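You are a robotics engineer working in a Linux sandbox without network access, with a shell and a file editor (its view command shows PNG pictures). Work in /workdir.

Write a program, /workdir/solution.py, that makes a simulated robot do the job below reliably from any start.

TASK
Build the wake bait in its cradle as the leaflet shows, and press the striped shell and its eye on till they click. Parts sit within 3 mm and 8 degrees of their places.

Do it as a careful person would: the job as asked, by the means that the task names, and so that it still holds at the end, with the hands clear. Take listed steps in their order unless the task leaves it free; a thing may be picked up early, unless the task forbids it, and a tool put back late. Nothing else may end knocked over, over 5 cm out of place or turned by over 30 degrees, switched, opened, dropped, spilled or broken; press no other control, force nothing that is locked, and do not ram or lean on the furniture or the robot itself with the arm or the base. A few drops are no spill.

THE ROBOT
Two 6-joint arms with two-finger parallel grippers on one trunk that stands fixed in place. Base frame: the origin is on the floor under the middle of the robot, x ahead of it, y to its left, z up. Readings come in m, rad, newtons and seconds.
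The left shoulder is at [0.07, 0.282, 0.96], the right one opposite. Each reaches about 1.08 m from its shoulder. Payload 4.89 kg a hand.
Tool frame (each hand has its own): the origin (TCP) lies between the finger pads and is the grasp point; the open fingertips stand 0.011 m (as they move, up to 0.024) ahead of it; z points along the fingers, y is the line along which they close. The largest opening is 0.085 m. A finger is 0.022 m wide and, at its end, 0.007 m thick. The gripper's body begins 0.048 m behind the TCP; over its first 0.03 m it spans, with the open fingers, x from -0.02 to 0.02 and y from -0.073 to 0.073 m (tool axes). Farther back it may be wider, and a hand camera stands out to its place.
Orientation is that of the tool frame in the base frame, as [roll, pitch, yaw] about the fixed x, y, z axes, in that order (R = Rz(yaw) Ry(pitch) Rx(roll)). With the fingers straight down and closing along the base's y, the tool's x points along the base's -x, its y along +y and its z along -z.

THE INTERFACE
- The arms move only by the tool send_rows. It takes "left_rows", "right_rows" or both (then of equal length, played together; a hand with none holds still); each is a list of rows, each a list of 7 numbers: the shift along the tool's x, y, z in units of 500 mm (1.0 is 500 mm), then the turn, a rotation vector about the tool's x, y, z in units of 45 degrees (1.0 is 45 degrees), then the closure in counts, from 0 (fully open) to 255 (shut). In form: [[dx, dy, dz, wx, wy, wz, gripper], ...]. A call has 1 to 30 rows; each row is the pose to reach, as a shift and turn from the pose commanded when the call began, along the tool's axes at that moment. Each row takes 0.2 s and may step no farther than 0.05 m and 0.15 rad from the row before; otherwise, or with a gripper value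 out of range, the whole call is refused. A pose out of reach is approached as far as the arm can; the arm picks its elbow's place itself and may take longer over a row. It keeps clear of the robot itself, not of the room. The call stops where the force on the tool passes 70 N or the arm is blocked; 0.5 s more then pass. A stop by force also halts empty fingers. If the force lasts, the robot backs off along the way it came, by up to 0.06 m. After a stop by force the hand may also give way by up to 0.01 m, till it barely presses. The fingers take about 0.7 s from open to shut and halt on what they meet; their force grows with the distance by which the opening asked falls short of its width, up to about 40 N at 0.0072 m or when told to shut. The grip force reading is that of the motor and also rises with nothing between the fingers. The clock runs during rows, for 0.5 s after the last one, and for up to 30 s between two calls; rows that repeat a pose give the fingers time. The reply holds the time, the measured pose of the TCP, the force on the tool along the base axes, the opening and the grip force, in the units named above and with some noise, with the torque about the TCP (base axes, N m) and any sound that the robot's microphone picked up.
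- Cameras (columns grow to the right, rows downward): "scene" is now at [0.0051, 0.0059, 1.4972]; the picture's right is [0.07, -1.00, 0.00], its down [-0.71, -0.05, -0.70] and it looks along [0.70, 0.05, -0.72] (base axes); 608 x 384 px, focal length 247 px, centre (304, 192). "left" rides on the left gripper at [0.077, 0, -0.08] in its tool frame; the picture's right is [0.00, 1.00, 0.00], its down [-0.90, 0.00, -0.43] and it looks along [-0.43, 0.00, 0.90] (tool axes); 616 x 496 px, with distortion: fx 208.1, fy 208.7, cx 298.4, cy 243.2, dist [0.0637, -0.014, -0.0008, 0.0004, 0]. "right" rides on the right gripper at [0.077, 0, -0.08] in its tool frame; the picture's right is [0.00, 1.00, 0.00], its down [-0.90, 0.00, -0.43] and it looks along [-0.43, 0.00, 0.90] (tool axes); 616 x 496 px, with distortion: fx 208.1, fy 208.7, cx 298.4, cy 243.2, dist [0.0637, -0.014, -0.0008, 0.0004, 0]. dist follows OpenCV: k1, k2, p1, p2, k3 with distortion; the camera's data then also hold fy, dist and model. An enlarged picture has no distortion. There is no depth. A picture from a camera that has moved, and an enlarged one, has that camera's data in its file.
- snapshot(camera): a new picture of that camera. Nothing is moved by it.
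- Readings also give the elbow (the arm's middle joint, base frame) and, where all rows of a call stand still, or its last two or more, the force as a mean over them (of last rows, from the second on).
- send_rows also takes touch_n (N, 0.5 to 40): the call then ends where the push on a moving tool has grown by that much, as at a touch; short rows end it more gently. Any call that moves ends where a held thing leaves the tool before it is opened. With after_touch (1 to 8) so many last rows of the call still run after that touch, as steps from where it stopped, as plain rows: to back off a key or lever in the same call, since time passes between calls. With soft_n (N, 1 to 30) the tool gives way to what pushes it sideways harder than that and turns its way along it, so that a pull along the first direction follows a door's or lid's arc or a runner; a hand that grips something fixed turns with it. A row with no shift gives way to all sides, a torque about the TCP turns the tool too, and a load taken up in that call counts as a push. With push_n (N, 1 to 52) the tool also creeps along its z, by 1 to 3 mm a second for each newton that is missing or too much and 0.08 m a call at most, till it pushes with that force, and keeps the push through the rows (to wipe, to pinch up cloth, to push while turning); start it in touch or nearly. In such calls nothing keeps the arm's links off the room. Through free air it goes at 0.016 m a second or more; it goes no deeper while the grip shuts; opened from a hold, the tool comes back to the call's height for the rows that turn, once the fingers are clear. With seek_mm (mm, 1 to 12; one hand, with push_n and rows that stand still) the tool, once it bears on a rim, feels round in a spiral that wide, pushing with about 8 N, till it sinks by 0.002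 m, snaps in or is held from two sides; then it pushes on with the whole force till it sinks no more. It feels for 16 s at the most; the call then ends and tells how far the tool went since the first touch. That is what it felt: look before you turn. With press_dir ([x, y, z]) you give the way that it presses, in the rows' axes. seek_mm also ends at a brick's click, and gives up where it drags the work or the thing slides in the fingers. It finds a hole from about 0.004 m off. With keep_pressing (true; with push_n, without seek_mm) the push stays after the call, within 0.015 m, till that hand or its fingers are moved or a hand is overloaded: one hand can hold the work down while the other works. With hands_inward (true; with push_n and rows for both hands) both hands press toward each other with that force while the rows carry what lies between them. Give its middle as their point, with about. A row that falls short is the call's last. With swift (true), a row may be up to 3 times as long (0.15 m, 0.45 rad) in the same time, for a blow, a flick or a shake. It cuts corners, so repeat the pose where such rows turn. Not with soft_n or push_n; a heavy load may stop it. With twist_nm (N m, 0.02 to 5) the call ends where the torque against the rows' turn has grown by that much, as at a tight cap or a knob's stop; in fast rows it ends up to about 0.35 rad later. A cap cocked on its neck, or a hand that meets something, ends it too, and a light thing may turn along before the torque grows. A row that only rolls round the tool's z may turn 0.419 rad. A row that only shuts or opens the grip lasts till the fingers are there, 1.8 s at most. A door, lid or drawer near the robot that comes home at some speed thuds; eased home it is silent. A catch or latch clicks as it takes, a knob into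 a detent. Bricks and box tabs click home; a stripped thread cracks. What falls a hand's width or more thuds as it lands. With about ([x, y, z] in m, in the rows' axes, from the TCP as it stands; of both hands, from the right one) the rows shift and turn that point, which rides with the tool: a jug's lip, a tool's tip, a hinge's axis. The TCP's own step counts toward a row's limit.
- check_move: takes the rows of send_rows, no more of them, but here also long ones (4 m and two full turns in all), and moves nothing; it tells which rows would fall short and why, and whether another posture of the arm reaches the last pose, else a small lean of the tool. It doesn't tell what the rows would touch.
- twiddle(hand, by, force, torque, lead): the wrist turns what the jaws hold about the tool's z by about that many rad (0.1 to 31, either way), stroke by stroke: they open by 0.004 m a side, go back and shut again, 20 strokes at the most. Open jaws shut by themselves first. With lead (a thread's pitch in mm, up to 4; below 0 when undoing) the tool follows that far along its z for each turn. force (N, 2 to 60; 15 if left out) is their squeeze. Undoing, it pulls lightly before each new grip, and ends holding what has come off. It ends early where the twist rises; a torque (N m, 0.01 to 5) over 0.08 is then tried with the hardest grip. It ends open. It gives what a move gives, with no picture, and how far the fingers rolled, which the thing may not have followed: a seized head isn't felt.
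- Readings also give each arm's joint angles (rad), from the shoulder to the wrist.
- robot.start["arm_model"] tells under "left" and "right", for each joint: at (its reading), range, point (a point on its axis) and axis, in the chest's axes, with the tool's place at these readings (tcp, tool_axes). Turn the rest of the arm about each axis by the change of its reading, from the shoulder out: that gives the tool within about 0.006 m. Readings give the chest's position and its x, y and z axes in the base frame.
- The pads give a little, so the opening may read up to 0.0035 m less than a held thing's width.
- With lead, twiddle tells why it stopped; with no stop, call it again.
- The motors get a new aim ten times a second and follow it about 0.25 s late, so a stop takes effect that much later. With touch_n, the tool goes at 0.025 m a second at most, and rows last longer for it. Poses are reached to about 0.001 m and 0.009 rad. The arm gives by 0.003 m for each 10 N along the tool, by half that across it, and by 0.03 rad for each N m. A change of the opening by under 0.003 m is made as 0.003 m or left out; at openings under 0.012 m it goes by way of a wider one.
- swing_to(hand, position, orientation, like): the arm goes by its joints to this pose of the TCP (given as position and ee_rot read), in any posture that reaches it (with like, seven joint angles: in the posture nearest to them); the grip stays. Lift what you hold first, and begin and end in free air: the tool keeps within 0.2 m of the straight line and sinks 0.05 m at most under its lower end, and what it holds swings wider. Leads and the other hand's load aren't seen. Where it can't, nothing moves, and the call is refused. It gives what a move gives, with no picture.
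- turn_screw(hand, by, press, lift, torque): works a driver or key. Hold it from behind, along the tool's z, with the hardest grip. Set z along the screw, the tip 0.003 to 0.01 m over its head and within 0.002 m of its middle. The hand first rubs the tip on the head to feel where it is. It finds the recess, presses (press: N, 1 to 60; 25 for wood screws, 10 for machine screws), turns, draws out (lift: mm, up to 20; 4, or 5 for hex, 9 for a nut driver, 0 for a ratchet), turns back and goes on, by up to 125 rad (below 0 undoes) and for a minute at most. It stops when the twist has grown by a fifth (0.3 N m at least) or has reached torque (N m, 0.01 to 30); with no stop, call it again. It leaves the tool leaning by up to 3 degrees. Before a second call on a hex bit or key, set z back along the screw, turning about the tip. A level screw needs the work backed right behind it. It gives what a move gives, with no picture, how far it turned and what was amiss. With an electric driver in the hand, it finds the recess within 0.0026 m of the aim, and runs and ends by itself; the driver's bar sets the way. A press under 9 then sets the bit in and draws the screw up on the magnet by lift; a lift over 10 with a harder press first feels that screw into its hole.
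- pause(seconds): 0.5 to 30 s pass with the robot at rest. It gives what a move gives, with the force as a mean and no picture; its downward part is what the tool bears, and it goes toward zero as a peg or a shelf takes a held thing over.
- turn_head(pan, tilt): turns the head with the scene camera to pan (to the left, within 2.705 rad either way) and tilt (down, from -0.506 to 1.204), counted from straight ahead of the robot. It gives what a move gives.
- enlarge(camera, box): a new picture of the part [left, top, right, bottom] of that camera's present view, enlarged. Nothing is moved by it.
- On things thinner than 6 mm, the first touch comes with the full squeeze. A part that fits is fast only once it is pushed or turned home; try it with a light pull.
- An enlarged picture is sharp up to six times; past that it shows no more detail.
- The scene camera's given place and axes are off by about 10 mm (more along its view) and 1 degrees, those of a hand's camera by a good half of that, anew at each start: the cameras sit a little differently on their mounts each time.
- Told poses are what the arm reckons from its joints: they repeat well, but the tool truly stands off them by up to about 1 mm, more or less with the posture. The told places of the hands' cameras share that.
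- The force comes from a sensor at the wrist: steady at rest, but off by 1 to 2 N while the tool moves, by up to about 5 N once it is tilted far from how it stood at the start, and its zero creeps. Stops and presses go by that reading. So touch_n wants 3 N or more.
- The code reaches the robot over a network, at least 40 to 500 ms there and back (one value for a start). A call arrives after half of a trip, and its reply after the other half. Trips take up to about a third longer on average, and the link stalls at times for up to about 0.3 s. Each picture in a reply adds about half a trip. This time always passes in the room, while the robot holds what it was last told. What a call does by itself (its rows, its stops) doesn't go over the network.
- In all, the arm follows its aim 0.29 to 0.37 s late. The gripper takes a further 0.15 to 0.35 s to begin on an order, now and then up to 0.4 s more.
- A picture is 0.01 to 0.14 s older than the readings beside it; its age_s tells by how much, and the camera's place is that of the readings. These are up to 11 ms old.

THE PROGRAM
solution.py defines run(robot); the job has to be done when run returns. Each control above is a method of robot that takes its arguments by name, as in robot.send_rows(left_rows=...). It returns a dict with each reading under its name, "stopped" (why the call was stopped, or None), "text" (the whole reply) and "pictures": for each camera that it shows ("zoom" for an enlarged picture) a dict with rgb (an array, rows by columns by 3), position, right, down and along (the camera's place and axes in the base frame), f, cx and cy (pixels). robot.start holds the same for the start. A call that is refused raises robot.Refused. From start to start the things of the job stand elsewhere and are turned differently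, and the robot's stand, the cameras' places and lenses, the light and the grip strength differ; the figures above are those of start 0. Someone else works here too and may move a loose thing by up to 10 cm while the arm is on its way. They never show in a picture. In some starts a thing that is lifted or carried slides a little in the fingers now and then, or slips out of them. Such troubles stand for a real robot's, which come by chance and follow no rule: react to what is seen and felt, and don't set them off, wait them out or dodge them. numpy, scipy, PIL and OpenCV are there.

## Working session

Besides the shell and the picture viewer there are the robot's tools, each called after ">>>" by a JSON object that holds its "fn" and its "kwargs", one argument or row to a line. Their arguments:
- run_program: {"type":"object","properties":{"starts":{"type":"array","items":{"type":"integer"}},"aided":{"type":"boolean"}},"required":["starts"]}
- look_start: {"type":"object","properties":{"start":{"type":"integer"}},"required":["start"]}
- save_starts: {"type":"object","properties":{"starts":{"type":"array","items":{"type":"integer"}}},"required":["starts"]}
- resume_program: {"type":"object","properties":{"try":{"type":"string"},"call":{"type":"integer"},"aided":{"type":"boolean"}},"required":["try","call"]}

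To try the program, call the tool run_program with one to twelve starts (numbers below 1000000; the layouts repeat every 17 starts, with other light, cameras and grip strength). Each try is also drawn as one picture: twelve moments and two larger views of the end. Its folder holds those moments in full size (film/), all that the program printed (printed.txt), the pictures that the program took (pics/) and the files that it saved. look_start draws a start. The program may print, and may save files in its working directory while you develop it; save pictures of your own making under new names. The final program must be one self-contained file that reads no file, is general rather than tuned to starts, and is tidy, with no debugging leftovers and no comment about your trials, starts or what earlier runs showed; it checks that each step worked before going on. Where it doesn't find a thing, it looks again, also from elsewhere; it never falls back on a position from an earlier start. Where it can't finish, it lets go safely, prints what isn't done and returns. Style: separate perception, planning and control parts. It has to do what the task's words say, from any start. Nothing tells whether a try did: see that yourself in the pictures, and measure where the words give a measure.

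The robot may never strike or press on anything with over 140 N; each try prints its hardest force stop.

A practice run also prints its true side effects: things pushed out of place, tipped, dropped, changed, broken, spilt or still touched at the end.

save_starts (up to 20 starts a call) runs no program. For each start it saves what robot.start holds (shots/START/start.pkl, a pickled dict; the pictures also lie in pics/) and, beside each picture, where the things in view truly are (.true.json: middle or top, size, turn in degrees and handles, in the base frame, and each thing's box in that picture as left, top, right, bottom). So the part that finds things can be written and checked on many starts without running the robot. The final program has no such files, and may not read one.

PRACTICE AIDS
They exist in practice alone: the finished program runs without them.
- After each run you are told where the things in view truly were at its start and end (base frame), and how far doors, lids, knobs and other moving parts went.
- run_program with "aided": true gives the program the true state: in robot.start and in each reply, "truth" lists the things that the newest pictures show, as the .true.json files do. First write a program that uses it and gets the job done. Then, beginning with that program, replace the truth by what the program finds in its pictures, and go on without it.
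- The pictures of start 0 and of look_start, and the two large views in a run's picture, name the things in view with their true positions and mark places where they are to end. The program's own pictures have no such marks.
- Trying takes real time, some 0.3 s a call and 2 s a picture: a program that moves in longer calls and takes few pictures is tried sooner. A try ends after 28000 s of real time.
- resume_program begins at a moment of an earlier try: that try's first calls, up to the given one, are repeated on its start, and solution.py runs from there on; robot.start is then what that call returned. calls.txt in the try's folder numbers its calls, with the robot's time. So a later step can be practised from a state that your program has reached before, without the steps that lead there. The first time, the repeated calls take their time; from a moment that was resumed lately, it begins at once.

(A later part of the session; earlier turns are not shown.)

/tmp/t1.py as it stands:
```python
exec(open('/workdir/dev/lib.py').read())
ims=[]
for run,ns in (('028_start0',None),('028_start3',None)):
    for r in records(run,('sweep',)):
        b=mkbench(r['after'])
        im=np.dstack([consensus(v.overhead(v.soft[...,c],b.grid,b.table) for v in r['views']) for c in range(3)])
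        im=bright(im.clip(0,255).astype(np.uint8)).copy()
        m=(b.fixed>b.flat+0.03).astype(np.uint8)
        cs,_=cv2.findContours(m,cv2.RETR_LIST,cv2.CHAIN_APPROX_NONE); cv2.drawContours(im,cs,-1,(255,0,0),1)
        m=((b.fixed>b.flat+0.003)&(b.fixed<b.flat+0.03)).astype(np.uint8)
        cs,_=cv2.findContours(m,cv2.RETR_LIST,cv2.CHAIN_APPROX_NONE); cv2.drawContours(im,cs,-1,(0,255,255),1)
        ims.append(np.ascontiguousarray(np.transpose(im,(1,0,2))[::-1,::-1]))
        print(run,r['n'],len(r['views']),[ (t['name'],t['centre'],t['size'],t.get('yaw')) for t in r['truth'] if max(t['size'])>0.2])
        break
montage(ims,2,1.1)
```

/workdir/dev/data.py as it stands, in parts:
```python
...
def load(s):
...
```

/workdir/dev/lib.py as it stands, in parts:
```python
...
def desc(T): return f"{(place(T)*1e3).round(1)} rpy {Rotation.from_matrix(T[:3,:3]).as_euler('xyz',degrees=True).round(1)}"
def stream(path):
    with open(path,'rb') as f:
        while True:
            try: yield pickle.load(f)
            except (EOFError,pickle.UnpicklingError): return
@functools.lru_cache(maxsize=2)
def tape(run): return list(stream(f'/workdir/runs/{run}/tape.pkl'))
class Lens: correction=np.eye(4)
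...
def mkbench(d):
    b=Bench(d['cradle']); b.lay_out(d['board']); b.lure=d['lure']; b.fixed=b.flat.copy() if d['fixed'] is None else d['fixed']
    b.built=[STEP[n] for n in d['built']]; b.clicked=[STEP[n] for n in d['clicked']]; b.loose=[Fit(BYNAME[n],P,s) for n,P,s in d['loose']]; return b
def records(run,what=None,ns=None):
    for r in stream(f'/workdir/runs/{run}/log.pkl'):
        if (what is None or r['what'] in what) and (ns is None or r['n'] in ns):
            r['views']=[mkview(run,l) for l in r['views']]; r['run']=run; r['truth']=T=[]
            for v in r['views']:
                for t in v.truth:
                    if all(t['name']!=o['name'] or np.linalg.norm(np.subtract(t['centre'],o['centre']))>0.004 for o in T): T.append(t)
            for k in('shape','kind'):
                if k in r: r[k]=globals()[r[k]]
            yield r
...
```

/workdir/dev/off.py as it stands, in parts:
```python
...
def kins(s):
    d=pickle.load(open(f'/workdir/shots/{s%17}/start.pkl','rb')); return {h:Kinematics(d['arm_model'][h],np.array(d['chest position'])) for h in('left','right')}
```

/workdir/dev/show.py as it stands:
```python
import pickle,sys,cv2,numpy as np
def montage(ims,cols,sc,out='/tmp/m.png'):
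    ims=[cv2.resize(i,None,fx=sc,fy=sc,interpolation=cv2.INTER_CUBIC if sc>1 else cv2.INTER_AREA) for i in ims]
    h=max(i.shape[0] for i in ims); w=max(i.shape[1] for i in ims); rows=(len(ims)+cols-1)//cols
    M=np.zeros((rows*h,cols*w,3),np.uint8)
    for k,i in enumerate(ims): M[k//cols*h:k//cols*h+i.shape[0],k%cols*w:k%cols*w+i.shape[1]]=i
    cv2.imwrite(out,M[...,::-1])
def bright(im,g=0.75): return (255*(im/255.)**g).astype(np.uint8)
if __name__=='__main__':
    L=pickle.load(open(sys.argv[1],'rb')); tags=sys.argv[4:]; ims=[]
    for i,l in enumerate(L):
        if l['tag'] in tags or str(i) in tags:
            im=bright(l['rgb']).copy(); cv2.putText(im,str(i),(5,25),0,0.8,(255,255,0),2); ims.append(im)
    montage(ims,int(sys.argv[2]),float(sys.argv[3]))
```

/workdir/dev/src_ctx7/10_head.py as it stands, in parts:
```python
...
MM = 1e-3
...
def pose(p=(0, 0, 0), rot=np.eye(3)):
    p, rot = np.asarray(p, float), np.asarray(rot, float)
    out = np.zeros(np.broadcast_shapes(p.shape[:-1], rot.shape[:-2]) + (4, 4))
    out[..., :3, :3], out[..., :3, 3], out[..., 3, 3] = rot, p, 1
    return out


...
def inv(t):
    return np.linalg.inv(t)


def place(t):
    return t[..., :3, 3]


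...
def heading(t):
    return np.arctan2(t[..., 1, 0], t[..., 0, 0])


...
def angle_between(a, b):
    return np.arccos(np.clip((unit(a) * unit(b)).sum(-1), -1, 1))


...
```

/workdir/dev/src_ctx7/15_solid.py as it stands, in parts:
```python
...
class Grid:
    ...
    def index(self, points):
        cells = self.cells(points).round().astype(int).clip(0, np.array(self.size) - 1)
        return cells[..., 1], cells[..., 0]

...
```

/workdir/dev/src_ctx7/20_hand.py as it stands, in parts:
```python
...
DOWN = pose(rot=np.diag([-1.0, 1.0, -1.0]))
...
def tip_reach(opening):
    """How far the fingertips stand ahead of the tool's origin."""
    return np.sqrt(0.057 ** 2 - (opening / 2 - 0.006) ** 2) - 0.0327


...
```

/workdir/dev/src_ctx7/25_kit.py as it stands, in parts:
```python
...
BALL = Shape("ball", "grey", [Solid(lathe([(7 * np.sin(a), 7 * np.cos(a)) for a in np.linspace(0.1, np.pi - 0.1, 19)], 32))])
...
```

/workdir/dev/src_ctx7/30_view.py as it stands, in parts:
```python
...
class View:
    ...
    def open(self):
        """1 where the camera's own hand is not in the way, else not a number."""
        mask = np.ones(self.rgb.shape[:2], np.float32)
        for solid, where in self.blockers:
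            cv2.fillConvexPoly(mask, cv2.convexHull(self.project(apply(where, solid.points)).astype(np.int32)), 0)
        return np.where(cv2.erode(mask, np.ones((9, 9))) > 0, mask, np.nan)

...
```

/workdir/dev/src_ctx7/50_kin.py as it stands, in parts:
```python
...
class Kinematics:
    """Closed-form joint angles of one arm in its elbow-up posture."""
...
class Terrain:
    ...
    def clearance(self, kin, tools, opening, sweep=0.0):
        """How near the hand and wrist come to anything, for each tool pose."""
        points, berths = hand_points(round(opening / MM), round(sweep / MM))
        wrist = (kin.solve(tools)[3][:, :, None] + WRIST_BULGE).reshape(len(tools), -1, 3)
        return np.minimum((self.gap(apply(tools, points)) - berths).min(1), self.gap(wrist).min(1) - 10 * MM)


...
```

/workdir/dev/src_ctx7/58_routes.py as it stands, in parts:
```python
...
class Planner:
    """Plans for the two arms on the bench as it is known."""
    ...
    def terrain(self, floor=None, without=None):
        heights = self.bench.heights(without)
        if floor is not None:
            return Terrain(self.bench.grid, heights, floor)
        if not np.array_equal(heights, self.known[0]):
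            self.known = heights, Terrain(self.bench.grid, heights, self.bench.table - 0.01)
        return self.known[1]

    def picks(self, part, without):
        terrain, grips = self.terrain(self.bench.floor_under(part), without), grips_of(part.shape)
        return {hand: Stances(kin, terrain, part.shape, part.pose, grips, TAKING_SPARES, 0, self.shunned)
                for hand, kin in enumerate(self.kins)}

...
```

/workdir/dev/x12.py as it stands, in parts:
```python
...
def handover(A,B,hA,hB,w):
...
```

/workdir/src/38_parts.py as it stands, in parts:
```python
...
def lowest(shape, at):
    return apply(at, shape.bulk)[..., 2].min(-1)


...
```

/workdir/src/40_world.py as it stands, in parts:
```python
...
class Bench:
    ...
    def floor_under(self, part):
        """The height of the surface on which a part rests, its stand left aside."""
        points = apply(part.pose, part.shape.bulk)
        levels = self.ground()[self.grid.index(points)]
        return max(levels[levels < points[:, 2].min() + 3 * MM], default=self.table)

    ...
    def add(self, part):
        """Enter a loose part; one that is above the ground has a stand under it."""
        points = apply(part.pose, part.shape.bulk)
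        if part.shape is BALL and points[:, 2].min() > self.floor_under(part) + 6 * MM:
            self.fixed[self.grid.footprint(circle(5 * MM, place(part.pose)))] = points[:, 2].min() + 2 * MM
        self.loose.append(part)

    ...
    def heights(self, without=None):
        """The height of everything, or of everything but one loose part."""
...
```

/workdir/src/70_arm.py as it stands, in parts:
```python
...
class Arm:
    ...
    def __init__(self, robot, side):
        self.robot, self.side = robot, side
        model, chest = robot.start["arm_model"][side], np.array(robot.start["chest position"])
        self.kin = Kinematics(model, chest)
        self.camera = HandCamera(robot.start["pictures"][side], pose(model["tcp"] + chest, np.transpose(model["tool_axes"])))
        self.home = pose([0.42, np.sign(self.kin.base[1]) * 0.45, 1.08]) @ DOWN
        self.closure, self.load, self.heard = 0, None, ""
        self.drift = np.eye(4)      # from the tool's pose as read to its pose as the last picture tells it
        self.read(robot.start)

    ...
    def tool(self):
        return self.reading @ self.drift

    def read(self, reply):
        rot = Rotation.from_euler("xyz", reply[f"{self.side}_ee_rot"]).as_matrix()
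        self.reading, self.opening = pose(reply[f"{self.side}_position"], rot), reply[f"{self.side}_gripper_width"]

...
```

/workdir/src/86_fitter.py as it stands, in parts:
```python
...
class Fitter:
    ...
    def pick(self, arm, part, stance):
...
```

View /tmp/m.png

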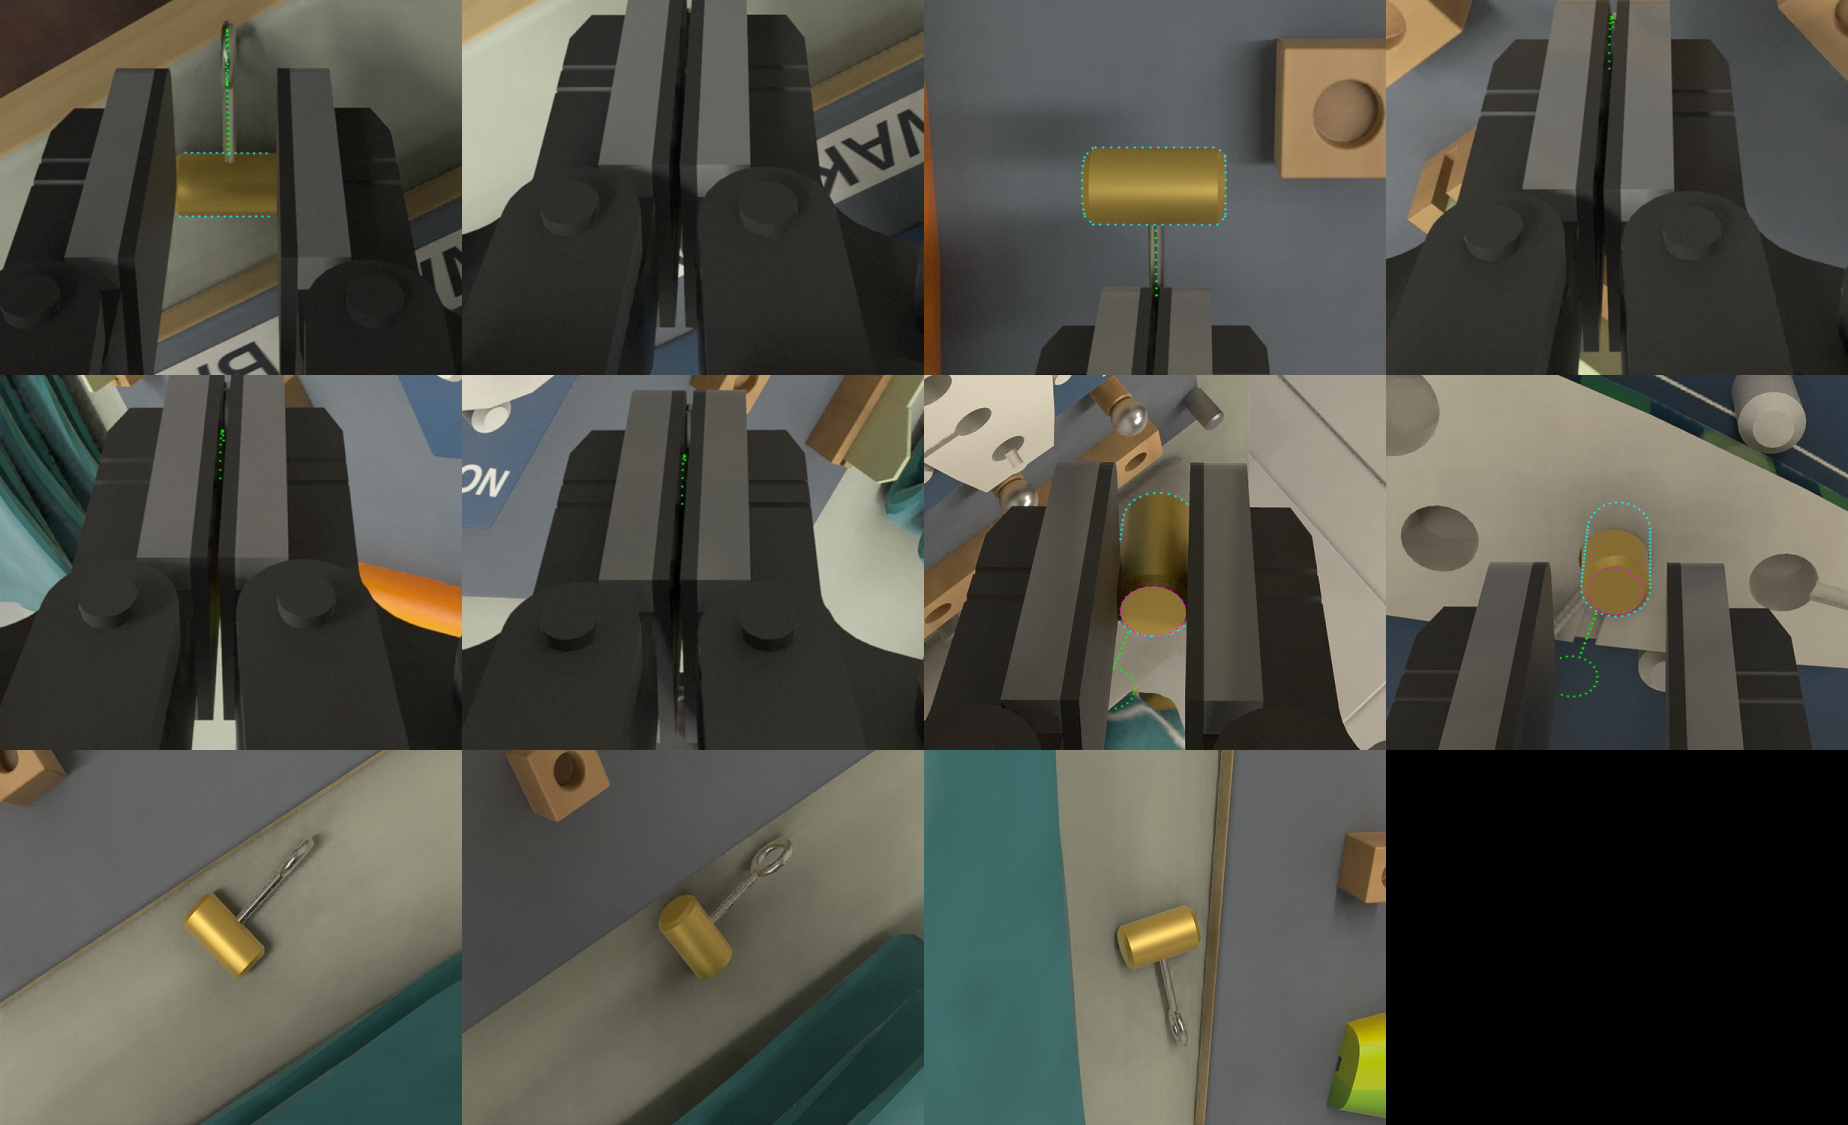

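```bash
cd /workdir; sed -i "s/(t\['name'\],t\['centre'\],t\['size'\],t.get('yaw')) for t in r\['truth'\] if max(t\['size'\])>0.2/t for t in r['truth'] if not any(k in t['name'] for k in ('slug','ball','hanger','eye','lip'))/" /tmp/t1.py; python3 /tmp/t1.py
```

```text
028_start0 70 15 [{'name': 'lure cradle', 'centre': [0.71, -0.05, 0.764], 'size': [0.24, 0.12, 0.031], 'yaw': 1.0, 'tilt': 0, 'foot_top_z': [0.749, 0.78]}, {'name': 'pocketed lure shell', 'centre': [0.891, 0.155, 0.758], 'size': [0.19, 0.053, 0.018], 'yaw': -88.0, 'tilt': 2, 'foot_top_z': [0.748, 0.767]}, {'name': 'striped lure shell', 'centre': [0.726, 0.094, 0.758], 'size': [0.19, 0.053, 0.018], 'yaw': -17.0, 'tilt': 0, 'foot_top_z': [0.749, 0.766]}, {'name': 'teal t-shirt', 'centre': [0.776, 0.464, 0.779], 'corners': [[0.691, 0.502, 0.754], [0.708, 0.355, 0.748], [0.876, 0.436, 0.75], [0.841, 0.563, 0.753]], 'top_z': 0.872, 'own_corners': [[0.771, 0.383, 0.746], [0.753, 0.459, 0.745], [0.874, 0.48, 0.745], [0.703, 0.403, 0.747]], 'lies_open': 0.17, 'neck': [0.829, 0.555, 0.746]}, {'name': 'wake bait leaflet', 'centre': [1.115, 0.148, 0.873], 'size': [0.42, 0.193, 0.265], 'yaw': -93.0, 'tilt': 0, 'foot_top_z': [0.74, 1.005]}, {'name': 'wake bait kit board', 'centre': [0.796, 0.025, 0.752], 'size': [0.56, 0.34, 0.024], 'yaw': -90.0, 'tilt': 0, 'foot_top_z': [0.74, 0.763]}, {'name': 'folded teal t-shirt', 'centre': [0.782, -0.402, 0.792], 'size': [0.215, 0.244, 0.021], 'yaw': -90.0, 'tilt': 0, 'foot_top_z': [0.781, 0.802]}]
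028_start3 69 15 [{'name': 'lure cradle', 'centre': [0.717, 0.052, 0.764], 'size': [0.24, 0.12, 0.031], 'yaw': 90.0, 'tilt': 0, 'foot_top_z': [0.749, 0.78]}, {'name': 'pocketed lure shell', 'centre': [0.885, 0.127, 0.758], 'size': [0.19, 0.053, 0.018], 'yaw': 94.0, 'tilt': 2, 'foot_top_z': [0.748, 0.767]}, {'name': 'striped lure shell', 'centre': [0.867, -0.122, 0.758], 'size': [0.19, 0.053, 0.018], 'yaw': -94.0, 'tilt': 0, 'foot_top_z': [0.749, 0.766]}, {'name': 'teal t-shirt', 'centre': [0.776, 0.464, 0.779], 'corners': [[0.691, 0.502, 0.754], [0.708, 0.355, 0.748], [0.876, 0.436, 0.75], [0.841, 0.563, 0.753]], 'top_z': 0.872, 'own_corners': [[0.771, 0.383, 0.746], [0.753, 0.459, 0.745], [0.874, 0.48, 0.745], [0.703, 0.403, 0.747]], 'lies_open': 0.17, 'neck': [0.829, 0.555, 0.746]}, {'name': 'wake bait leaflet', 'centre': [1.117, 0.08, 0.873], 'size': [0.42, 0.193, 0.265], 'yaw': -90.0, 'tilt': 0, 'foot_top_z': [0.74, 1.005]}, {'name': 'wake bait kit board', 'centre': [0.796, 0.025, 0.752], 'size': [0.56, 0.34, 0.024], 'yaw': -90.0, 'tilt': 0, 'foot_top_z': [0.74, 0.763]}, {'name': 'folded teal t-shirt', 'centre': [0.782, -0.402, 0.792], 'size': [0.215, 0.244, 0.021], 'yaw': -90.0, 'tilt': 0, 'foot_top_z': [0.781, 0.802]}]
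```

View /tmp/m.png

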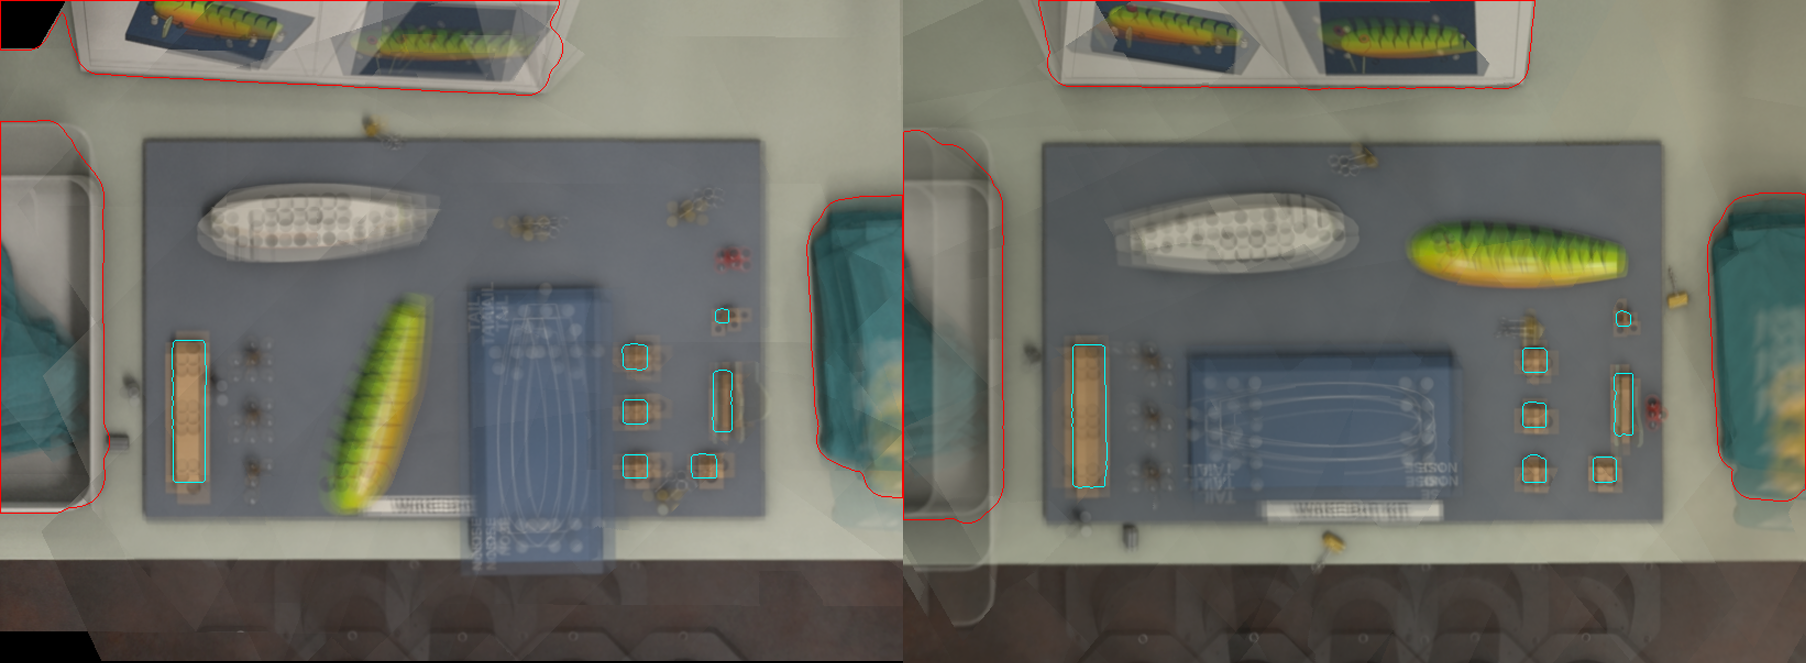

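```bash
cd /workdir; cat dev/benches.py dev/data.py | head -80; cat /tmp/p.py; grep -n "plan from_bench hanger@\[82" runs/028_start3/trace.txt | head -5
```

```text
exec(open('/workdir/dev/data.py').read())
NAME={HANGER:'hanger',SLUG:'slug',BALL:'ball',EYE:'eye',LIP:'lip'}; SH={v:k for k,v in NAME.items()}
HOMES=[pose([0.42,s*0.45,1.08])@DOWN for s in(1,-1)]
def tbench(s):
    """bench from truth, with the stands drawn as they are"""
    T=truths(s); g=lambda n:[t for t in T if n in t['name']]
    c=g('cradle')[0]; b=Bench(shift(*c['centre'][:2],0.7645)@turn(Z,np.radians(c['yaw'])))
    bl=min(t['centre'] for t in g('rattle')); o=np.array([bl[0]+0.125,bl[1]-0.18]); b.lay_out(shift(*o,0.7485))
    b.fixed=b.flat.copy()
    def put(x,y,hx,hy,h): m=b.grid.footprint(corners((x-hx,x+hx),(y-hy,y+hy),(0,))+[*o,0]); b.fixed[m]=b.flat[m]+h
    put(-0.076,0.24,0.066,0.016,0.015); put(-0.066,-0.245,0.029,0.009,0.015); put(0.012,-0.245,0.009,0.009,0.015)
    for x,y in((-0.126,-0.166),(-0.076,-0.166),(-0.026,-0.166),(-0.126,-0.229)): put(x,y,0.012,0.012,0.015)
    put(-0.03,0.44,0.17,0.124,0.085); put(0,-0.447,0.13,0.125,0.085); put(0.3,0.1,0.09,0.25,0.32)
    for t in T:
        n=t['name']; c=np.array(t['centre']); yaw=np.radians(t.get('yaw') or 0); R=turn(Z,yaw); tilt=np.radians(t.get('tilt') or 0)
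        if 'pocketed' in n: b.add(Fit(POCKETED,shift(*c[:2],0.7665)@R,1))
        if 'striped' in n: b.add(Fit(STRIPED,shift(*c[:2],0.7485)@R,1))
        if 'rattle' in n: b.add(Fit(BALL,pose(c),1))
        if 'lip' in n: b.add(Fit(LIP,pose(c)@R,1))
        if 'eye' in n: b.add(Fit(EYE,pose(c-[0,0,.0005])@R@turn(X,tilt),1))
        if 'slug' in n: b.add(Fit(SLUG,pose(c)@R@turn(X,tilt),1))
        if 'hanger' in n: b.add(Fit(HANGER,pose(c)@R@(turn(X,tilt) if tilt>1 else turn(Y,-tilt))@shift(-0.012),1))
    import os
    if os.path.exists(f'/workdir/dev/close{s}.pkl'):
        for n,P in pickle.load(open(f'/workdir/dev/close{s}.pkl','rb')):
            k=[p for p in b.loose if p.shape is SH[n] and distance(p.pose,P)<0.02]
            if k: k[0].pose=P
    for p in b.loose:
        if p.shape in(SLUG,HANGER,EYE):
            h=lowest(p.shape,p.pose)-b.floor_under(p)
            if h<0.004: p.pose=shift(z=-h)@p.pose
    return b
def say(r):
    if r is None or r.pick is None: return 'NONE'
    L=lambda st:'lean %d/%d o%d'%(np.degrees(np.arcsin(st.tool[2,0])),np.degrees(np.arcsin(st.tool[2,1])),st.opening*1e3)
    h=place(inv(r.pick.tool)@r.pick.part)*1e3; 
    t='LR'[r.hand]+' '+L(r.pick)+' u%.0f v%.0f'%(h[0],tip_reach(r.pick.width)*1e3-h[2])
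    if r.put: t+=' put '+L(r.put)
    elif r.handover: t+=' HANDOVER %d w%.0f'%(np.degrees(angle_between(r.handover[0].tool[:3,2],r.handover[1].tool[:3,2])),r.pick.width*1e3)
    else: t+=' LIFT'
    return t
def dbench(s):
    c,bo,fx,L=pickle.load(open(f'/workdir/dev/bench{s}.pkl','rb')); b=Bench(c); b.lay_out(bo); b.fixed=fx; S={x.name:x for x in PINCHES}
    b.loose=[Fit(S[n],P,1) for n,P in L]; return b
def hmap(b):
    h=b.heights()-b.table; im=cv2.applyColorMap((np.sqrt(h.clip(0,.12)/.12)*255).astype(np.uint8),cv2.COLORMAP_TURBO)[...,::-1]
    return np.ascontiguousarray(im.transpose(1,0,2)[::-1,::-1])
exec(open('/workdir/dev/off.py').read())
class Lens:
    def __init__(s,c,b): s.correction,s.board_colour=c,b
def load(s):
    import os
    run=f'024_start{s}' if s!=8 else '023_start8'
    d=pickle.load(open(f'/workdir/runs/{run}/out.pkl','rb')); L=[Lens(*l) for l in d['lens']]
    R=pickle.load(open('/workdir/dev/recal.pkl','rb'))[s]; d['cradle']=R[0]
    for l,c in zip(L,R[1]): l.correction=c
    def mk(l):
        c=l['told']; v=View(dict(l,position=c[:3,3],right=c[:3,0],down=c[:3,1],along=c[:3,2]),L[l['lens']],[(box(*b),l['tool']) for b in hand_blocks(FULL_OPENING) if b[2][1]>-80]); v.tool=l['tool']; v.side=l['lens']; return v
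    d['V']=[mk(l) for l in d['survey']]; d['C']=[(t,[mk(l) for l in ls]) for t,ls in d['close']]; d['L']=L
    return d
STARTS=[0,2,3,5,6,7,8,10,11,13,16]
exec(open('/workdir/dev/benches.py').read())
for sh in PINCHES: t0=time.time(); print(sh.name,len(grips_of(sh).costs),'%.1f'%(time.time()-t0),end='; ')
print()
for s in map(int,sys.argv[1:]):
    b=dbench(s) if s in STARTS else tbench(s); K=list(kins(s).values()); P=Planner(K,HOMES,b)
    for st in STEPS:
        if not [p for p in b.loose if p.shape is st.shape]: continue
        t0=time.time(); part=[p for p in b.loose if p.shape is st.shape][0]; c,r=P.from_bench(part,st)
        print(s,st.name,(place(part.pose)*1e3).round(),'t%d'%np.degrees(angle_between(part.pose[:3,2],Z)),'%.2f'%c,say(r),place(P.meeting(r)[0].part).round(2) if r and r.handover else '','%.1fs'%(time.time()-t0),flush=True)
        if c>3 and st.shape.size>.1:
            t0=time.time(); c,k=P.rake(part); print(s,'rake t0 9 cost %.2f'%c,k and (k[0],desc(k[1].tool),k[2]),time.time()-t0)
        b.loose.remove(part); b.built.append(st)
142:[ 558   413]    plan from_bench hanger@[824. 120. 754.] (3.84 route[L pick(lean 2/0 yaw -98 w2 o13) HANDOVER])
```

```bash
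cd /workdir; grep -n "plan from_bench\|plan rake\|write_off\|BUILT\|!!" runs/028_start3/trace.txt | cut -c1-200 | sed -n 1,75p
```

```text
41:[ 155    83]    plan from_bench pocketed shell@[883. 127. 768.] (0.16 route[L pick(lean 0/0 yaw -86 w53 o64) put(lean 0/0 yaw -89 w53 o57)])
54:[ 174    85] BUILT pocketed shell
55:[ 174    85]    plan from_bench hanger@[951.   8. 758.] (1.63 route[L pick(lean 20/0 yaw 120 w10 o21) put(lean 20/-1 yaw -74 w10 o14)])
56:[ 174    86]    plan from_bench hanger@[ 801. -138.  754.] (4.09 route[L pick(lean 8/0 yaw 89 w2 o13) HANDOVER])
57:[ 174    87]    plan from_bench hanger@[607.  42. 745.] (3.96 route[L pick(lean 2/0 yaw -31 w2 o13) HANDOVER])
58:[ 174    87]    plan from_bench hanger@[ 825. -270.  745.] (inf None)
71:[ 193    88] BUILT nose hanger
72:[ 193    89]    plan from_bench hanger@[ 801. -138.  754.] (3.98 route[L pick(lean 8/0 yaw 89 w2 o13) HANDOVER])
73:[ 193    90]    plan from_bench hanger@[607.  42. 745.] (3.84 route[L pick(lean 2/0 yaw -31 w2 o13) HANDOVER])
74:[ 193    90]    plan from_bench hanger@[ 825. -270.  745.] (inf None)
80:[ 201    90] !! pick Surprise the hanger is not to be seen in the left hand
108:[ 381   259]    plan from_bench hanger@[830.  17. 754.] (3.83 route[L pick(lean 2/0 yaw -121 w2 o13) HANDOVER])
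109:[ 381   260]    plan from_bench hanger@[ 801. -138.  754.] (3.98 route[L pick(lean 8/0 yaw 89 w2 o13) HANDOVER])
110:[ 381   260]    plan from_bench hanger@[ 825. -270.  745.] (inf None)
116:[ 390   260] !! pick Surprise the hanger is not to be seen in the left hand
142:[ 558   413]    plan from_bench hanger@[824. 120. 754.] (3.84 route[L pick(lean 2/0 yaw -98 w2 o13) HANDOVER])
143:[ 558   413]    plan from_bench hanger@[ 825. -270.  745.] (inf None)
144:[ 558   414]    plan from_bench hanger@[ 801. -138.  754.] (3.99 route[L pick(lean 8/0 yaw 89 w2 o13) HANDOVER])
150:[ 567   414] !! pick Surprise the hanger is not to be seen in the left hand
182:[ 770   571]    plan from_bench hanger@[904. 170. 754.] (3.83 route[L pick(lean 1/0 yaw -120 w2 o13) HANDOVER])
183:[ 770   571]    plan from_bench hanger@[ 825. -270.  745.] (inf None)
189:[ 779   571] !! pick Surprise the hanger is not to be seen in the left hand
204:[ 847   628]    plan from_bench hanger@[832. 226. 754.] (3.84 route[L pick(lean 1/0 yaw -75 w2 o13) HANDOVER])
205:[ 847   628]    plan from_bench hanger@[ 799. -137.  754.] (4.08 route[L pick(lean 1/0 yaw -90 w2 o13) HANDOVER])
206:[ 847   629]    plan from_bench hanger@[ 825. -270.  745.] (inf None)
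212:[ 855   629] !! pick Surprise the hanger is not to be seen in the left hand
238:[1024   782]    plan from_bench hanger@[815. -28. 754.] (3.82 route[L pick(lean 1/0 yaw 83 w2 o13) HANDOVER])
239:[1024   783]    plan from_bench hanger@[ 801. -138.  754.] (4.02 route[L pick(lean 8/0 yaw 89 w2 o13) HANDOVER])
240:[1024   783]    plan from_bench hanger@[ 825. -270.  745.] (inf None)
246:[1032   784] !! pick Surprise the hanger is not to be seen in the left hand
272:[1199   913]    plan from_bench hanger@[ 825. -270.  745.] (inf None)
273:[1199   914]    plan from_bench hanger@[904. 117. 754.] (3.93 route[L pick(lean 1/0 yaw 128 w2 o13) HANDOVER])
274:[1199   914]    plan from_bench hanger@[ 801. -138.  754.] (3.97 route[L pick(lean 8/0 yaw 89 w2 o13) HANDOVER])
280:[1208   915] !! pick Surprise the hanger is not to be seen in the left hand
283:[1210   915] !! set_down Slip a part slipped out of the left hand
284:[1210   915] write_off left
297:[1282   969]    plan from_bench hanger@[933. 212. 754.] (3.83 route[L pick(lean 1/0 yaw -58 w2 o13) HANDOVER])
298:[1282   970]    plan from_bench hanger@[ 801. -138.  754.] (3.97 route[L pick(lean 8/0 yaw 89 w2 o13) HANDOVER])
299:[1282   971]    plan from_bench hanger@[ 825. -270.  745.] (inf None)
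305:[1291   971] !! pick Surprise the hanger is not to be seen in the left hand
320:[1358  1027]    plan from_bench hanger@[ 801. -138.  754.] (3.97 route[L pick(lean 8/0 yaw 89 w2 o13) HANDOVER])
321:[1358  1028]    plan from_bench hanger@[ 699. -101.  754.] (3.95 route[L pick(lean 0/0 yaw -171 w2 o13) HANDOVER])
322:[1358  1028]    plan from_bench hanger@[ 825. -270.  745.] (inf None)
328:[1368  1028] !! pick Surprise the hanger is not to be seen in the left hand
331:[1369  1029] !! set_down Slip a part slipped out of the left hand
332:[1369  1029] write_off left
343:[1426  1090]    plan from_bench hanger@[ 705. -178.  754.] (4.25 route[L pick(lean -1/0 yaw -39 w2 o13) HANDOVER])
344:[1426  1091]    plan from_bench hanger@[ 801. -138.  754.] (3.97 route[L pick(lean 8/0 yaw 89 w2 o13) HANDOVER])
345:[1426  1091]    plan from_bench hanger@[ 825. -270.  745.] (inf None)
366:[1464  1094] BUILT front belly hanger
367:[1464  1095]    plan from_bench hanger@[ 705. -178.  754.] (4.30 route[L pick(lean -1/0 yaw -39 w2 o13) HANDOVER])
368:[1464  1095]    plan from_bench hanger@[ 825. -270.  745.] (inf None)
396:[1505  1099] BUILT rear belly hanger
397:[1505  1099]    plan from_bench hanger@[ 825. -270.  745.] (inf None)
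398:[1505  1100]    plan rake hanger@[ 825. -270.  745.] (inf None)
399:[1505  1100] !! no hand gets at the hanger
411:[1570  1149]    plan from_bench hanger@[ 825. -270.  745.] (inf None)
412:[1570  1150]    plan rake hanger@[ 825. -270.  745.] (inf None)
413:[1570  1150] !! no hand gets at the hanger
426:[1639  1202]    plan from_bench hanger@[ 825. -270.  745.] (inf None)
427:[1639  1202]    plan rake hanger@[ 825. -270.  745.] (inf None)
428:[1639  1202] !! no hand gets at the hanger
439:[1697  1257]    plan from_bench hanger@[ 825. -270.  745.] (inf None)
440:[1697  1257]    plan rake hanger@[ 825. -270.  745.] (inf None)
441:[1697  1257] !! no hand gets at the hanger
453:[1759  1314]    plan from_bench hanger@[ 825. -270.  745.] (inf None)
454:[1759  1314]    plan rake hanger@[ 825. -270.  745.] (inf None)
455:[1759  1314] !! no hand gets at the hanger
467:[1822  1373]    plan from_bench hanger@[ 825. -270.  745.] (inf None)
468:[1822  1373]    plan rake hanger@[ 825. -270.  745.] (inf None)
469:[1822  1373] !! no hand gets at the hanger
483:[1897  1435]    plan from_bench hanger@[ 825. -270.  745.] (inf None)
484:[1897  1435]    plan rake hanger@[ 825. -270.  745.] (inf None)
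485:[1897  1435] !! no hand gets at the hanger
497:[1960  1498]    plan from_bench hanger@[ 825. -270.  745.] (inf None)
```

```bash
cd /workdir; cat > dev/plib.py <<'EOF'
"""planner helpers on top of lib.py"""
exec(open('/workdir/dev/lib.py').read())
HOMES=[pose([0.42,s*0.45,1.08])@DOWN for s in(1,-1)]
def kins(s):
    d=pickle.load(open(f'/workdir/shots/{s%17}/start.pkl','rb')); return [Kinematics(d['arm_model'][h],np.array(d['chest position'])) for h in('left','right')]
def rkins(run):
    d=next(stream(f'/workdir/runs/{run}/tape.pkl')); return [Kinematics(d['arm_model'][h],np.array(d['chest position'])) for h in('left','right')]
def bench_at(run,n):
    """the bench as recorded at the last record up to call n"""
    fixed=last=None
    for r in stream(f'/workdir/runs/{run}/log.pkl'):
        if r['n']>n: break
        if r['what']=='sweep': fixed=r['after']['fixed']
        else: last=r['bench']
    b=mkbench(dict(last,fixed=fixed))
    for p in b.loose:
        if p.shape is BALL: b.loose.remove(p); b.add(p)
    return b
def say(r):
    if r is None or r.pick is None: return 'NONE'
    L=lambda st:'lean %d/%d yaw %d o%d'%(np.degrees(np.arcsin(st.tool[2,0])),np.degrees(np.arcsin(st.tool[2,1])),np.degrees(heading(st.tool@DOWN)),st.opening*1e3)
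    h=place(inv(r.pick.tool)@r.pick.part)*1e3
    t='LR'[r.hand]+' w%.0f '%(r.pick.width*1e3)+L(r.pick)+' u%.0f v%.0f'%(h[0],tip_reach(r.pick.width)*1e3-h[2])
    if r.put: t+=' put '+L(r.put)
    elif r.handover: t+=' HANDOVER %d'%(np.degrees(angle_between(r.handover[0].tool[:3,2],r.handover[1].tool[:3,2])))
    else: t+=' LIFT'
    return t
def near(b,xy): return min(b.loose,key=lambda p:np.linalg.norm(place(p.pose)[:2]*1e3-xy))
def hmap(b,c=None,half=0.08,sc=4):
    h=b.heights()-b.table; im=cv2.applyColorMap((np.sqrt(h.clip(0,.12)/.12)*255).astype(np.uint8),cv2.COLORMAP_TURBO)[...,::-1]
    if c is not None: r,k=b.grid.index(c); n=int(half*1e3); im=cv2.resize(im[max(r-n,0):r+n,max(k-n,0):k+n],None,fx=sc,fy=sc,interpolation=0)
    return np.ascontiguousarray(im.transpose(1,0,2)[::-1,::-1])
EOF
cat > /tmp/t2.py <<'EOF'
exec(open('/workdir/dev/plib.py').read())
ims=[]
for run,n,xy in (('028_start3',1505,(825,-270)),('028_start0',304,(693,329)),('028_start5',700,(860,-145))):
    b=bench_at(run,n); P=Planner(rkins(run),HOMES,b); p=near(b,xy); print(run,p.shape.name,desc(p.pose),'floor',b.floor_under(p),'lowest',lowest(p.shape,p.pose))
    ims.append(hmap(b,place(p.pose)))
    for hand,S in P.picks(p,p).items():
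        g=S.grips
        for w in np.unique(g.widths):
            idx=np.flatnonzero((g.widths==w)&np.isfinite(S.bounds)); 
            nposs=len(np.unique(S.rows[(g.widths[S.rows]==w)&np.isfinite(S.costs)]))
            best=[]
            for i in idx[np.argsort((S.bounds+g.costs)[idx])][:600]:
                o=np.flatnonzero((S.rows==i)&np.isfinite(S.costs)); op=g.spans[i]+6*MM
                best.append(S.terrain.clearance(S.kin,S.tools[o],op,op-w).max())
            print(' hand',hand,'w',w*1e3,'grips',(g.widths==w).sum(),'possible',nposs,'bounded',len(idx),'best gap',max(best,default=np.nan)*1e3, 'first ok',next((k for k,x in enumerate(best) if x>0.4e-3),None))
montage(ims,3,1)
EOF
python3 /tmp/t2.py
```

```text
028_start3 hanger [ 824.5 -269.9  744.9] rpy [89.9  1.6 14. ] floor 0.7400493 lowest 0.7392673796433392
 hand 0 w 1.6 grips 1618 possible 0 bounded 0 best gap nan first ok None
 hand 0 w 10.0 grips 23100 possible 0 bounded 0 best gap nan first ok None
 hand 0 w 18.000000000000004 grips 1874 possible 0 bounded 0 best gap nan first ok None
 hand 0 w 34.0 grips 1569 possible 0 bounded 0 best gap nan first ok None
 hand 1 w 1.6 grips 1618 possible 62 bounded 0 best gap nan first ok None
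 hand 1 w 10.0 grips 23100 possible 36 bounded 16 best gap -5.0 first ok None
 hand 1 w 18.000000000000004 grips 1874 possible 132 bounded 0 best gap nan first ok None
 hand 1 w 34.0 grips 1569 possible 70 bounded 10 best gap 0.0 first ok None
028_start0 slug [692.6 329.2 745.2] rpy [89.8  7.4 -1.1] floor 0.7406854 lowest 0.7397162655714618
 hand 0 w 11.0 grips 2160 possible 36 bounded 26 best gap -5.0 first ok None
 hand 0 w 18.000000000000004 grips 44 possible 16 bounded 0 best gap nan first ok None
 hand 1 w 11.0 grips 2160 possible 0 bounded 0 best gap nan first ok None
 hand 1 w 18.000000000000004 grips 44 possible 2 bounded 0 best gap nan first ok None
028_start5 eye [ 726.6 -128.2  755.9] rpy [-90.4   0.1   2.1] floor 0.7494266 lowest 0.7488592311567348
 hand 0 w 4.8 grips 57 possible 10 bounded 0 best gap nan first ok None
 hand 0 w 13.000000000000002 grips 56 possible 56 bounded 0 best gap nan first ok None
 hand 0 w 14.0 grips 1718 possible 280 bounded 156 best gap 6.500000000000001 first ok 0
 hand 1 w 4.8 grips 57 possible 10 bounded 0 best gap nan first ok None
 hand 1 w 13.000000000000002 grips 56 possible 56 bounded 0 best gap nan first ok None
 hand 1 w 14.0 grips 1718 possible 370 bounded 246 best gap 6.500000000000001 first ok 0
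```

View /tmp/m.png

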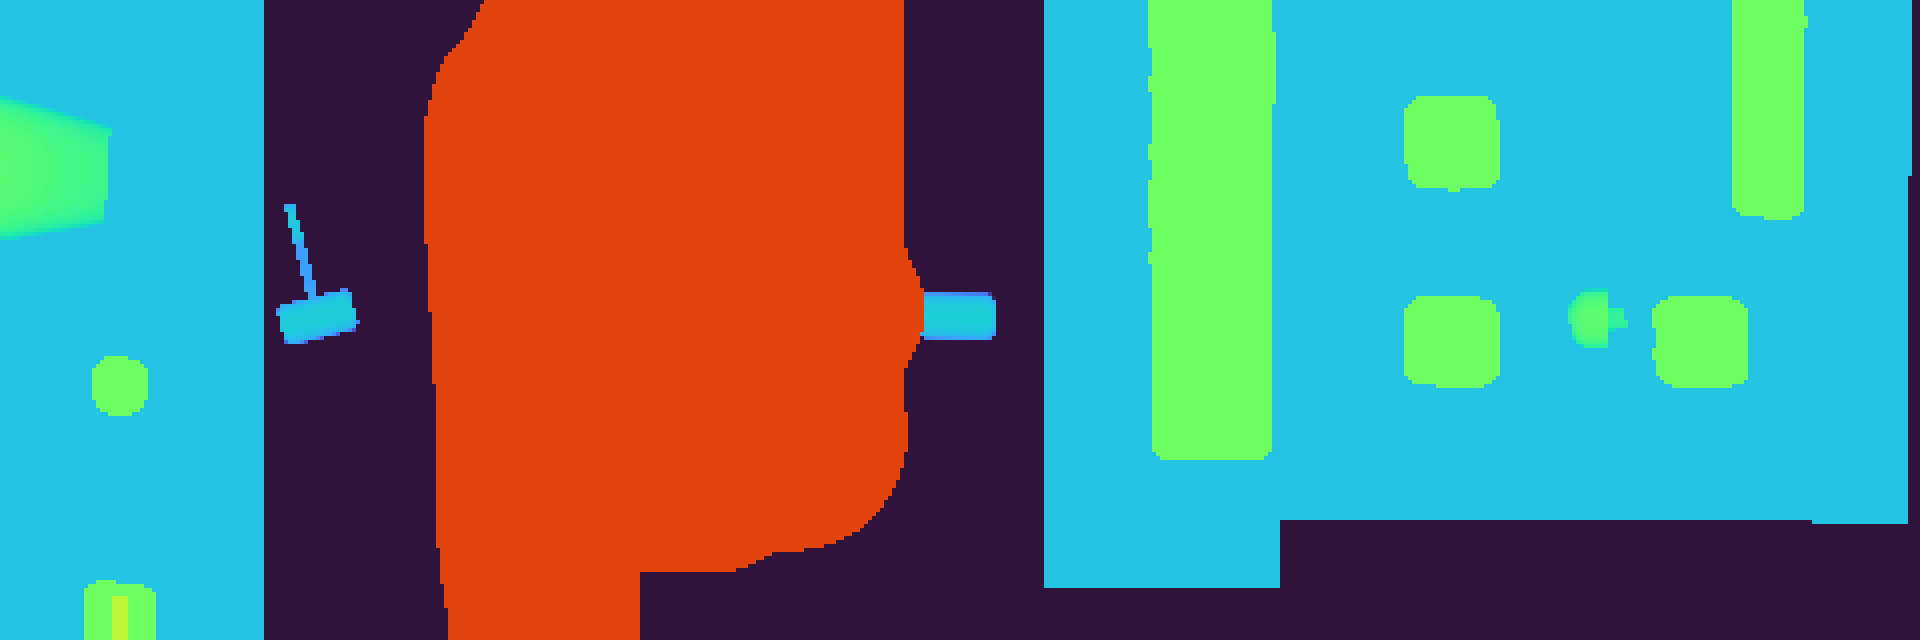

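```bash
cd /workdir; for r in runs/02[678]_start*; do [ -f $r/trace.txt ] && grep -B7 -A6 "Slip" $r/trace.txt | grep -v "jaws\|hints\|large" | cut -c1-190 | sed "s/^/$(basename $r | cut -c3-) /"; done | head -130
```

```text
7_start4 [ 264    57]    fit approach slug 0.87 moved [-0.59 -0.29 -0.12] TRUE e1.4 t0
7_start4 [ 269    57]    in hand slug 0.94 [-0.6  0.2 26.5] rpy [-179.6    0.3  -90. ] change [-0.21  0.19 -0.12] [ 0.3 -0.4  0. ] TRUE e1.1 t0
7_start4 [ 269    57]    plan from_hand 0 route[L put(lean 0/0 yaw 75 w11 o15)]
7_start4 [ 269    57] insert left <front slug> (lean 0/0 yaw 75 w11 o15)
7_start4 [ 270    57]    STOPPED stopped in row 7 (left hand): the held thing left the tool; the commanded pose is now the measured one
7_start4 [ 270    57] !! insert Slip a part slipped out of the left hand
7_start4 [ 270    57] write_off left
7_start4 [ 270    57] find_again slug@[768. 205. 757.]
7_start4 [ 277    58]    fit confirm slug 0.14 moved [ 0.2 -1.3  0.5] rpy [-1.9  0.1 -0. ] false
7_start4 [ 277    58]    close [768. 205. 757.] slug 0.02/0.20=0.004 [766.  200.7 765.3] rpy [92.  75.  84.3] false
7_start4 [ 277    58] take_stock
8_start3 [1203   915]    fit approach hanger 0.98 moved [-1.77  0.11  0.08] TRUE e2.0 t90
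8_start3 [1208   915]    in hand hanger 0.00 [-24.    0.   20.8] rpy [90.  0.  0.] change [-0.  0. -0.] [ 0.  0. -0.] TRUE e1.7 t89
8_start3 [1208   915] !! pick Surprise the hanger is not to be seen in the left hand
8_start3 [1208   915] set_down left
8_start3 [1210   915]    STOPPED stopped in row 11 (left hand): the held thing left the tool; the commanded pose is now the measured one
8_start3 [1210   915] !! set_down Slip a part slipped out of the left hand
8_start3 [1210   915] write_off left
8_start3 [1210   915] take_stock
8_start3 [1251   940]    close [933. 212. 753.] hanger 0.50/0.93=0.469 [933.4 212.2 754.5] rpy [ 89.9  -1.9 121.1] TRUE e1.3 t90
8_start3 --
8_start3 [1363  1028]    fit approach hanger 0.86 moved [-1.77  0.16  0.26] TRUE e1.9 t90
8_start3 [1368  1028]    in hand hanger 0.00 [-23.3  -0.   20.8] rpy [-90.   0.  -0.] change [0. 0. 0.] [ 0.  0. -0.] TRUE e1.4 t89
8_start3 [1368  1028] !! pick Surprise the hanger is not to be seen in the left hand
8_start3 [1368  1028] set_down left
8_start3 [1369  1029]    STOPPED stopped in row 22 (left hand): the held thing left the tool; the commanded pose is now the measured one
8_start3 [1369  1029] !! set_down Slip a part slipped out of the left hand
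8_start3 [1369  1029] write_off left
8_start3 [1369  1029] take_stock
8_start3 [1408  1058]    close [ 705. -179.  754.] hanger 0.52/0.94=0.486 [ 704.7 -178.   753.9] rpy [ 90.1   1.5 140. ] TRUE e1.4 t90
8_start4 [ 385   131]    fit approach slug 0.89 moved [-0.7  -0.05 -0.02] TRUE e1.2 t0
8_start4 [ 390   132]    in hand slug 0.90 [-0.1 -0.6 26.5] rpy [-179.9   -0.3   90. ] change [ 0.35 -0.62  0.28] [ 0.3  0.1 -0. ] TRUE e1.0 t0
8_start4 [ 390   132]    plan from_hand 0 route[L put(lean 0/-1 yaw 105 w11 o15)]
8_start4 [ 390   132] insert left <middle slug> (lean 0/-1 yaw 105 w11 o15)
8_start4 [ 391   132]    STOPPED stopped in row 9 (left hand): the held thing left the tool; the commanded pose is now the measured one
8_start4 [ 391   132] !! insert Slip a part slipped out of the left hand
8_start4 [ 391   132] write_off left
8_start4 [ 391   132] find_again slug@[758. 284. 757.]
8_start4 [ 398   133]    fit confirm slug 0.04 moved [0.9 0.5 0.8] rpy [-0.8  0.6  0.3] false
8_start4 [ 398   133]    close [758. 284. 757.] slug nothing
8_start4 [ 398   133] take_stock
8_start5 [ 283    67] BUILT front slug
8_start5 [ 283    68]    plan from_bench slug@[703. 149. 759.] (0.34 route[L pick(lean 0/0 yaw 11 w11 o22) put(lean 0/1 yaw -90 w11 o15)])
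8_start5 [ 283    68] pick left slug@[703. 149. 759.] (lean 0/0 yaw 11 w11 o22)
8_start5 [ 286    68]    fit approach slug 0.82 moved [ 0.1  -0.07 -0.05] TRUE e1.3 t0
8_start5 [ 290    68]    STOPPED stopped in row 6 (left hand): the held thing left the tool; the commanded pose is now the measured one
8_start5 [ 290    68] !! pick Slip a part slipped out of the left hand
8_start5 [ 290    68] write_off left
8_start5 [ 290    68] find_again slug@[703. 149. 758.]
8_start5 [ 297    69]    fit confirm slug 0.76 moved [ 0.2 -0.7  0.4] rpy [-0.4 -0.2 -0.7] TRUE e1.3 t0
8_start5 [ 297    69]    plan from_bench slug@[833. 286. 759.] (0.47 route[L pick(lean 0/0 yaw 102 w11 o22) put(lean 0/-1 yaw 119 w11 o15)])
8_start5 [ 297    69] pick left slug@[833. 286. 759.] (lean 0/0 yaw 102 w11 o22)
8_start5 --
8_start5 [ 396    79]    fit approach lip 0.95 moved [ 1.24 -0.83  0.09] TRUE e1.8 t0
8_start5 [ 401    79]    in hand lip 0.94 [-11.8  -0.4  26.3] rpy [-179.9   -0.7  -90.7] change [-0.15 -0.4  -0.13] [-0.7 -0.1 -0.7] TRUE e1.7 t1
8_start5 [ 401    79]    plan from_hand 1 route[R]
8_start5 [ 401    79] set_down right
8_start5 [ 402    79]    STOPPED stopped in row 14 (right hand): the held thing left the tool; the commanded pose is now the measured one
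8_start5 [ 402    79] !! set_down Slip a part slipped out of the right hand
8_start5 [ 402    79] write_off right
8_start5 [ 402    79] find_again lip@[ 872. -107.  767.]
8_start5 [ 409    80]    fit confirm lip 0.02 moved [ 1.  -0.3  0.3] rpy [ 0.1  0.8 -2.3] false
8_start5 [ 409    82]    close [ 872. -107.  767.] lip nothing
8_start5 [ 409    82] take_stock
8_start8 [ 257   100]    fit confirm hanger 0.92 moved [-0.1 -0.8 -0.6] rpy [ 0.4 -1.   1.6] TRUE e2.1 t0
8_start8 [ 257   100]    plan from_bench hanger@[890. 124. 758.] (0.27 route[L pick(lean 0/0 yaw 40 w10 o21) put(lean 0/1 yaw -105 w10 o14)])
8_start8 [ 257   100] pick left hanger@[890. 124. 758.] (lean 0/0 yaw 40 w10 o21)
8_start8 [ 261   101]    fit approach hanger 0.96 moved [-1.63  0.93  0.13] TRUE e1.2 t0
8_start8 [ 265   101]    STOPPED stopped in row 6 (left hand): the held thing left the tool; the commanded pose is now the measured one
8_start8 [ 265   101] !! pick Slip a part slipped out of the left hand
8_start8 [ 265   101] write_off left
8_start8 [ 265   101] find_again hanger@[889. 126. 757.]
8_start8 [ 272   101]    fit confirm hanger 0.88 moved [-2.1 -0.5  0.5] rpy [-0.2 -0.2 -5. ] TRUE e1.1 t0
8_start8 [ 272   102]    plan from_bench hanger@[888. 124. 758.] (0.27 route[L pick(lean 0/0 yaw -144 w10 o21) put(lean 0/-1 yaw 74 w10 o14)])
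8_start8 [ 272   102] pick left hanger@[888. 124. 758.] (lean 0/0 yaw -144 w10 o21)
```

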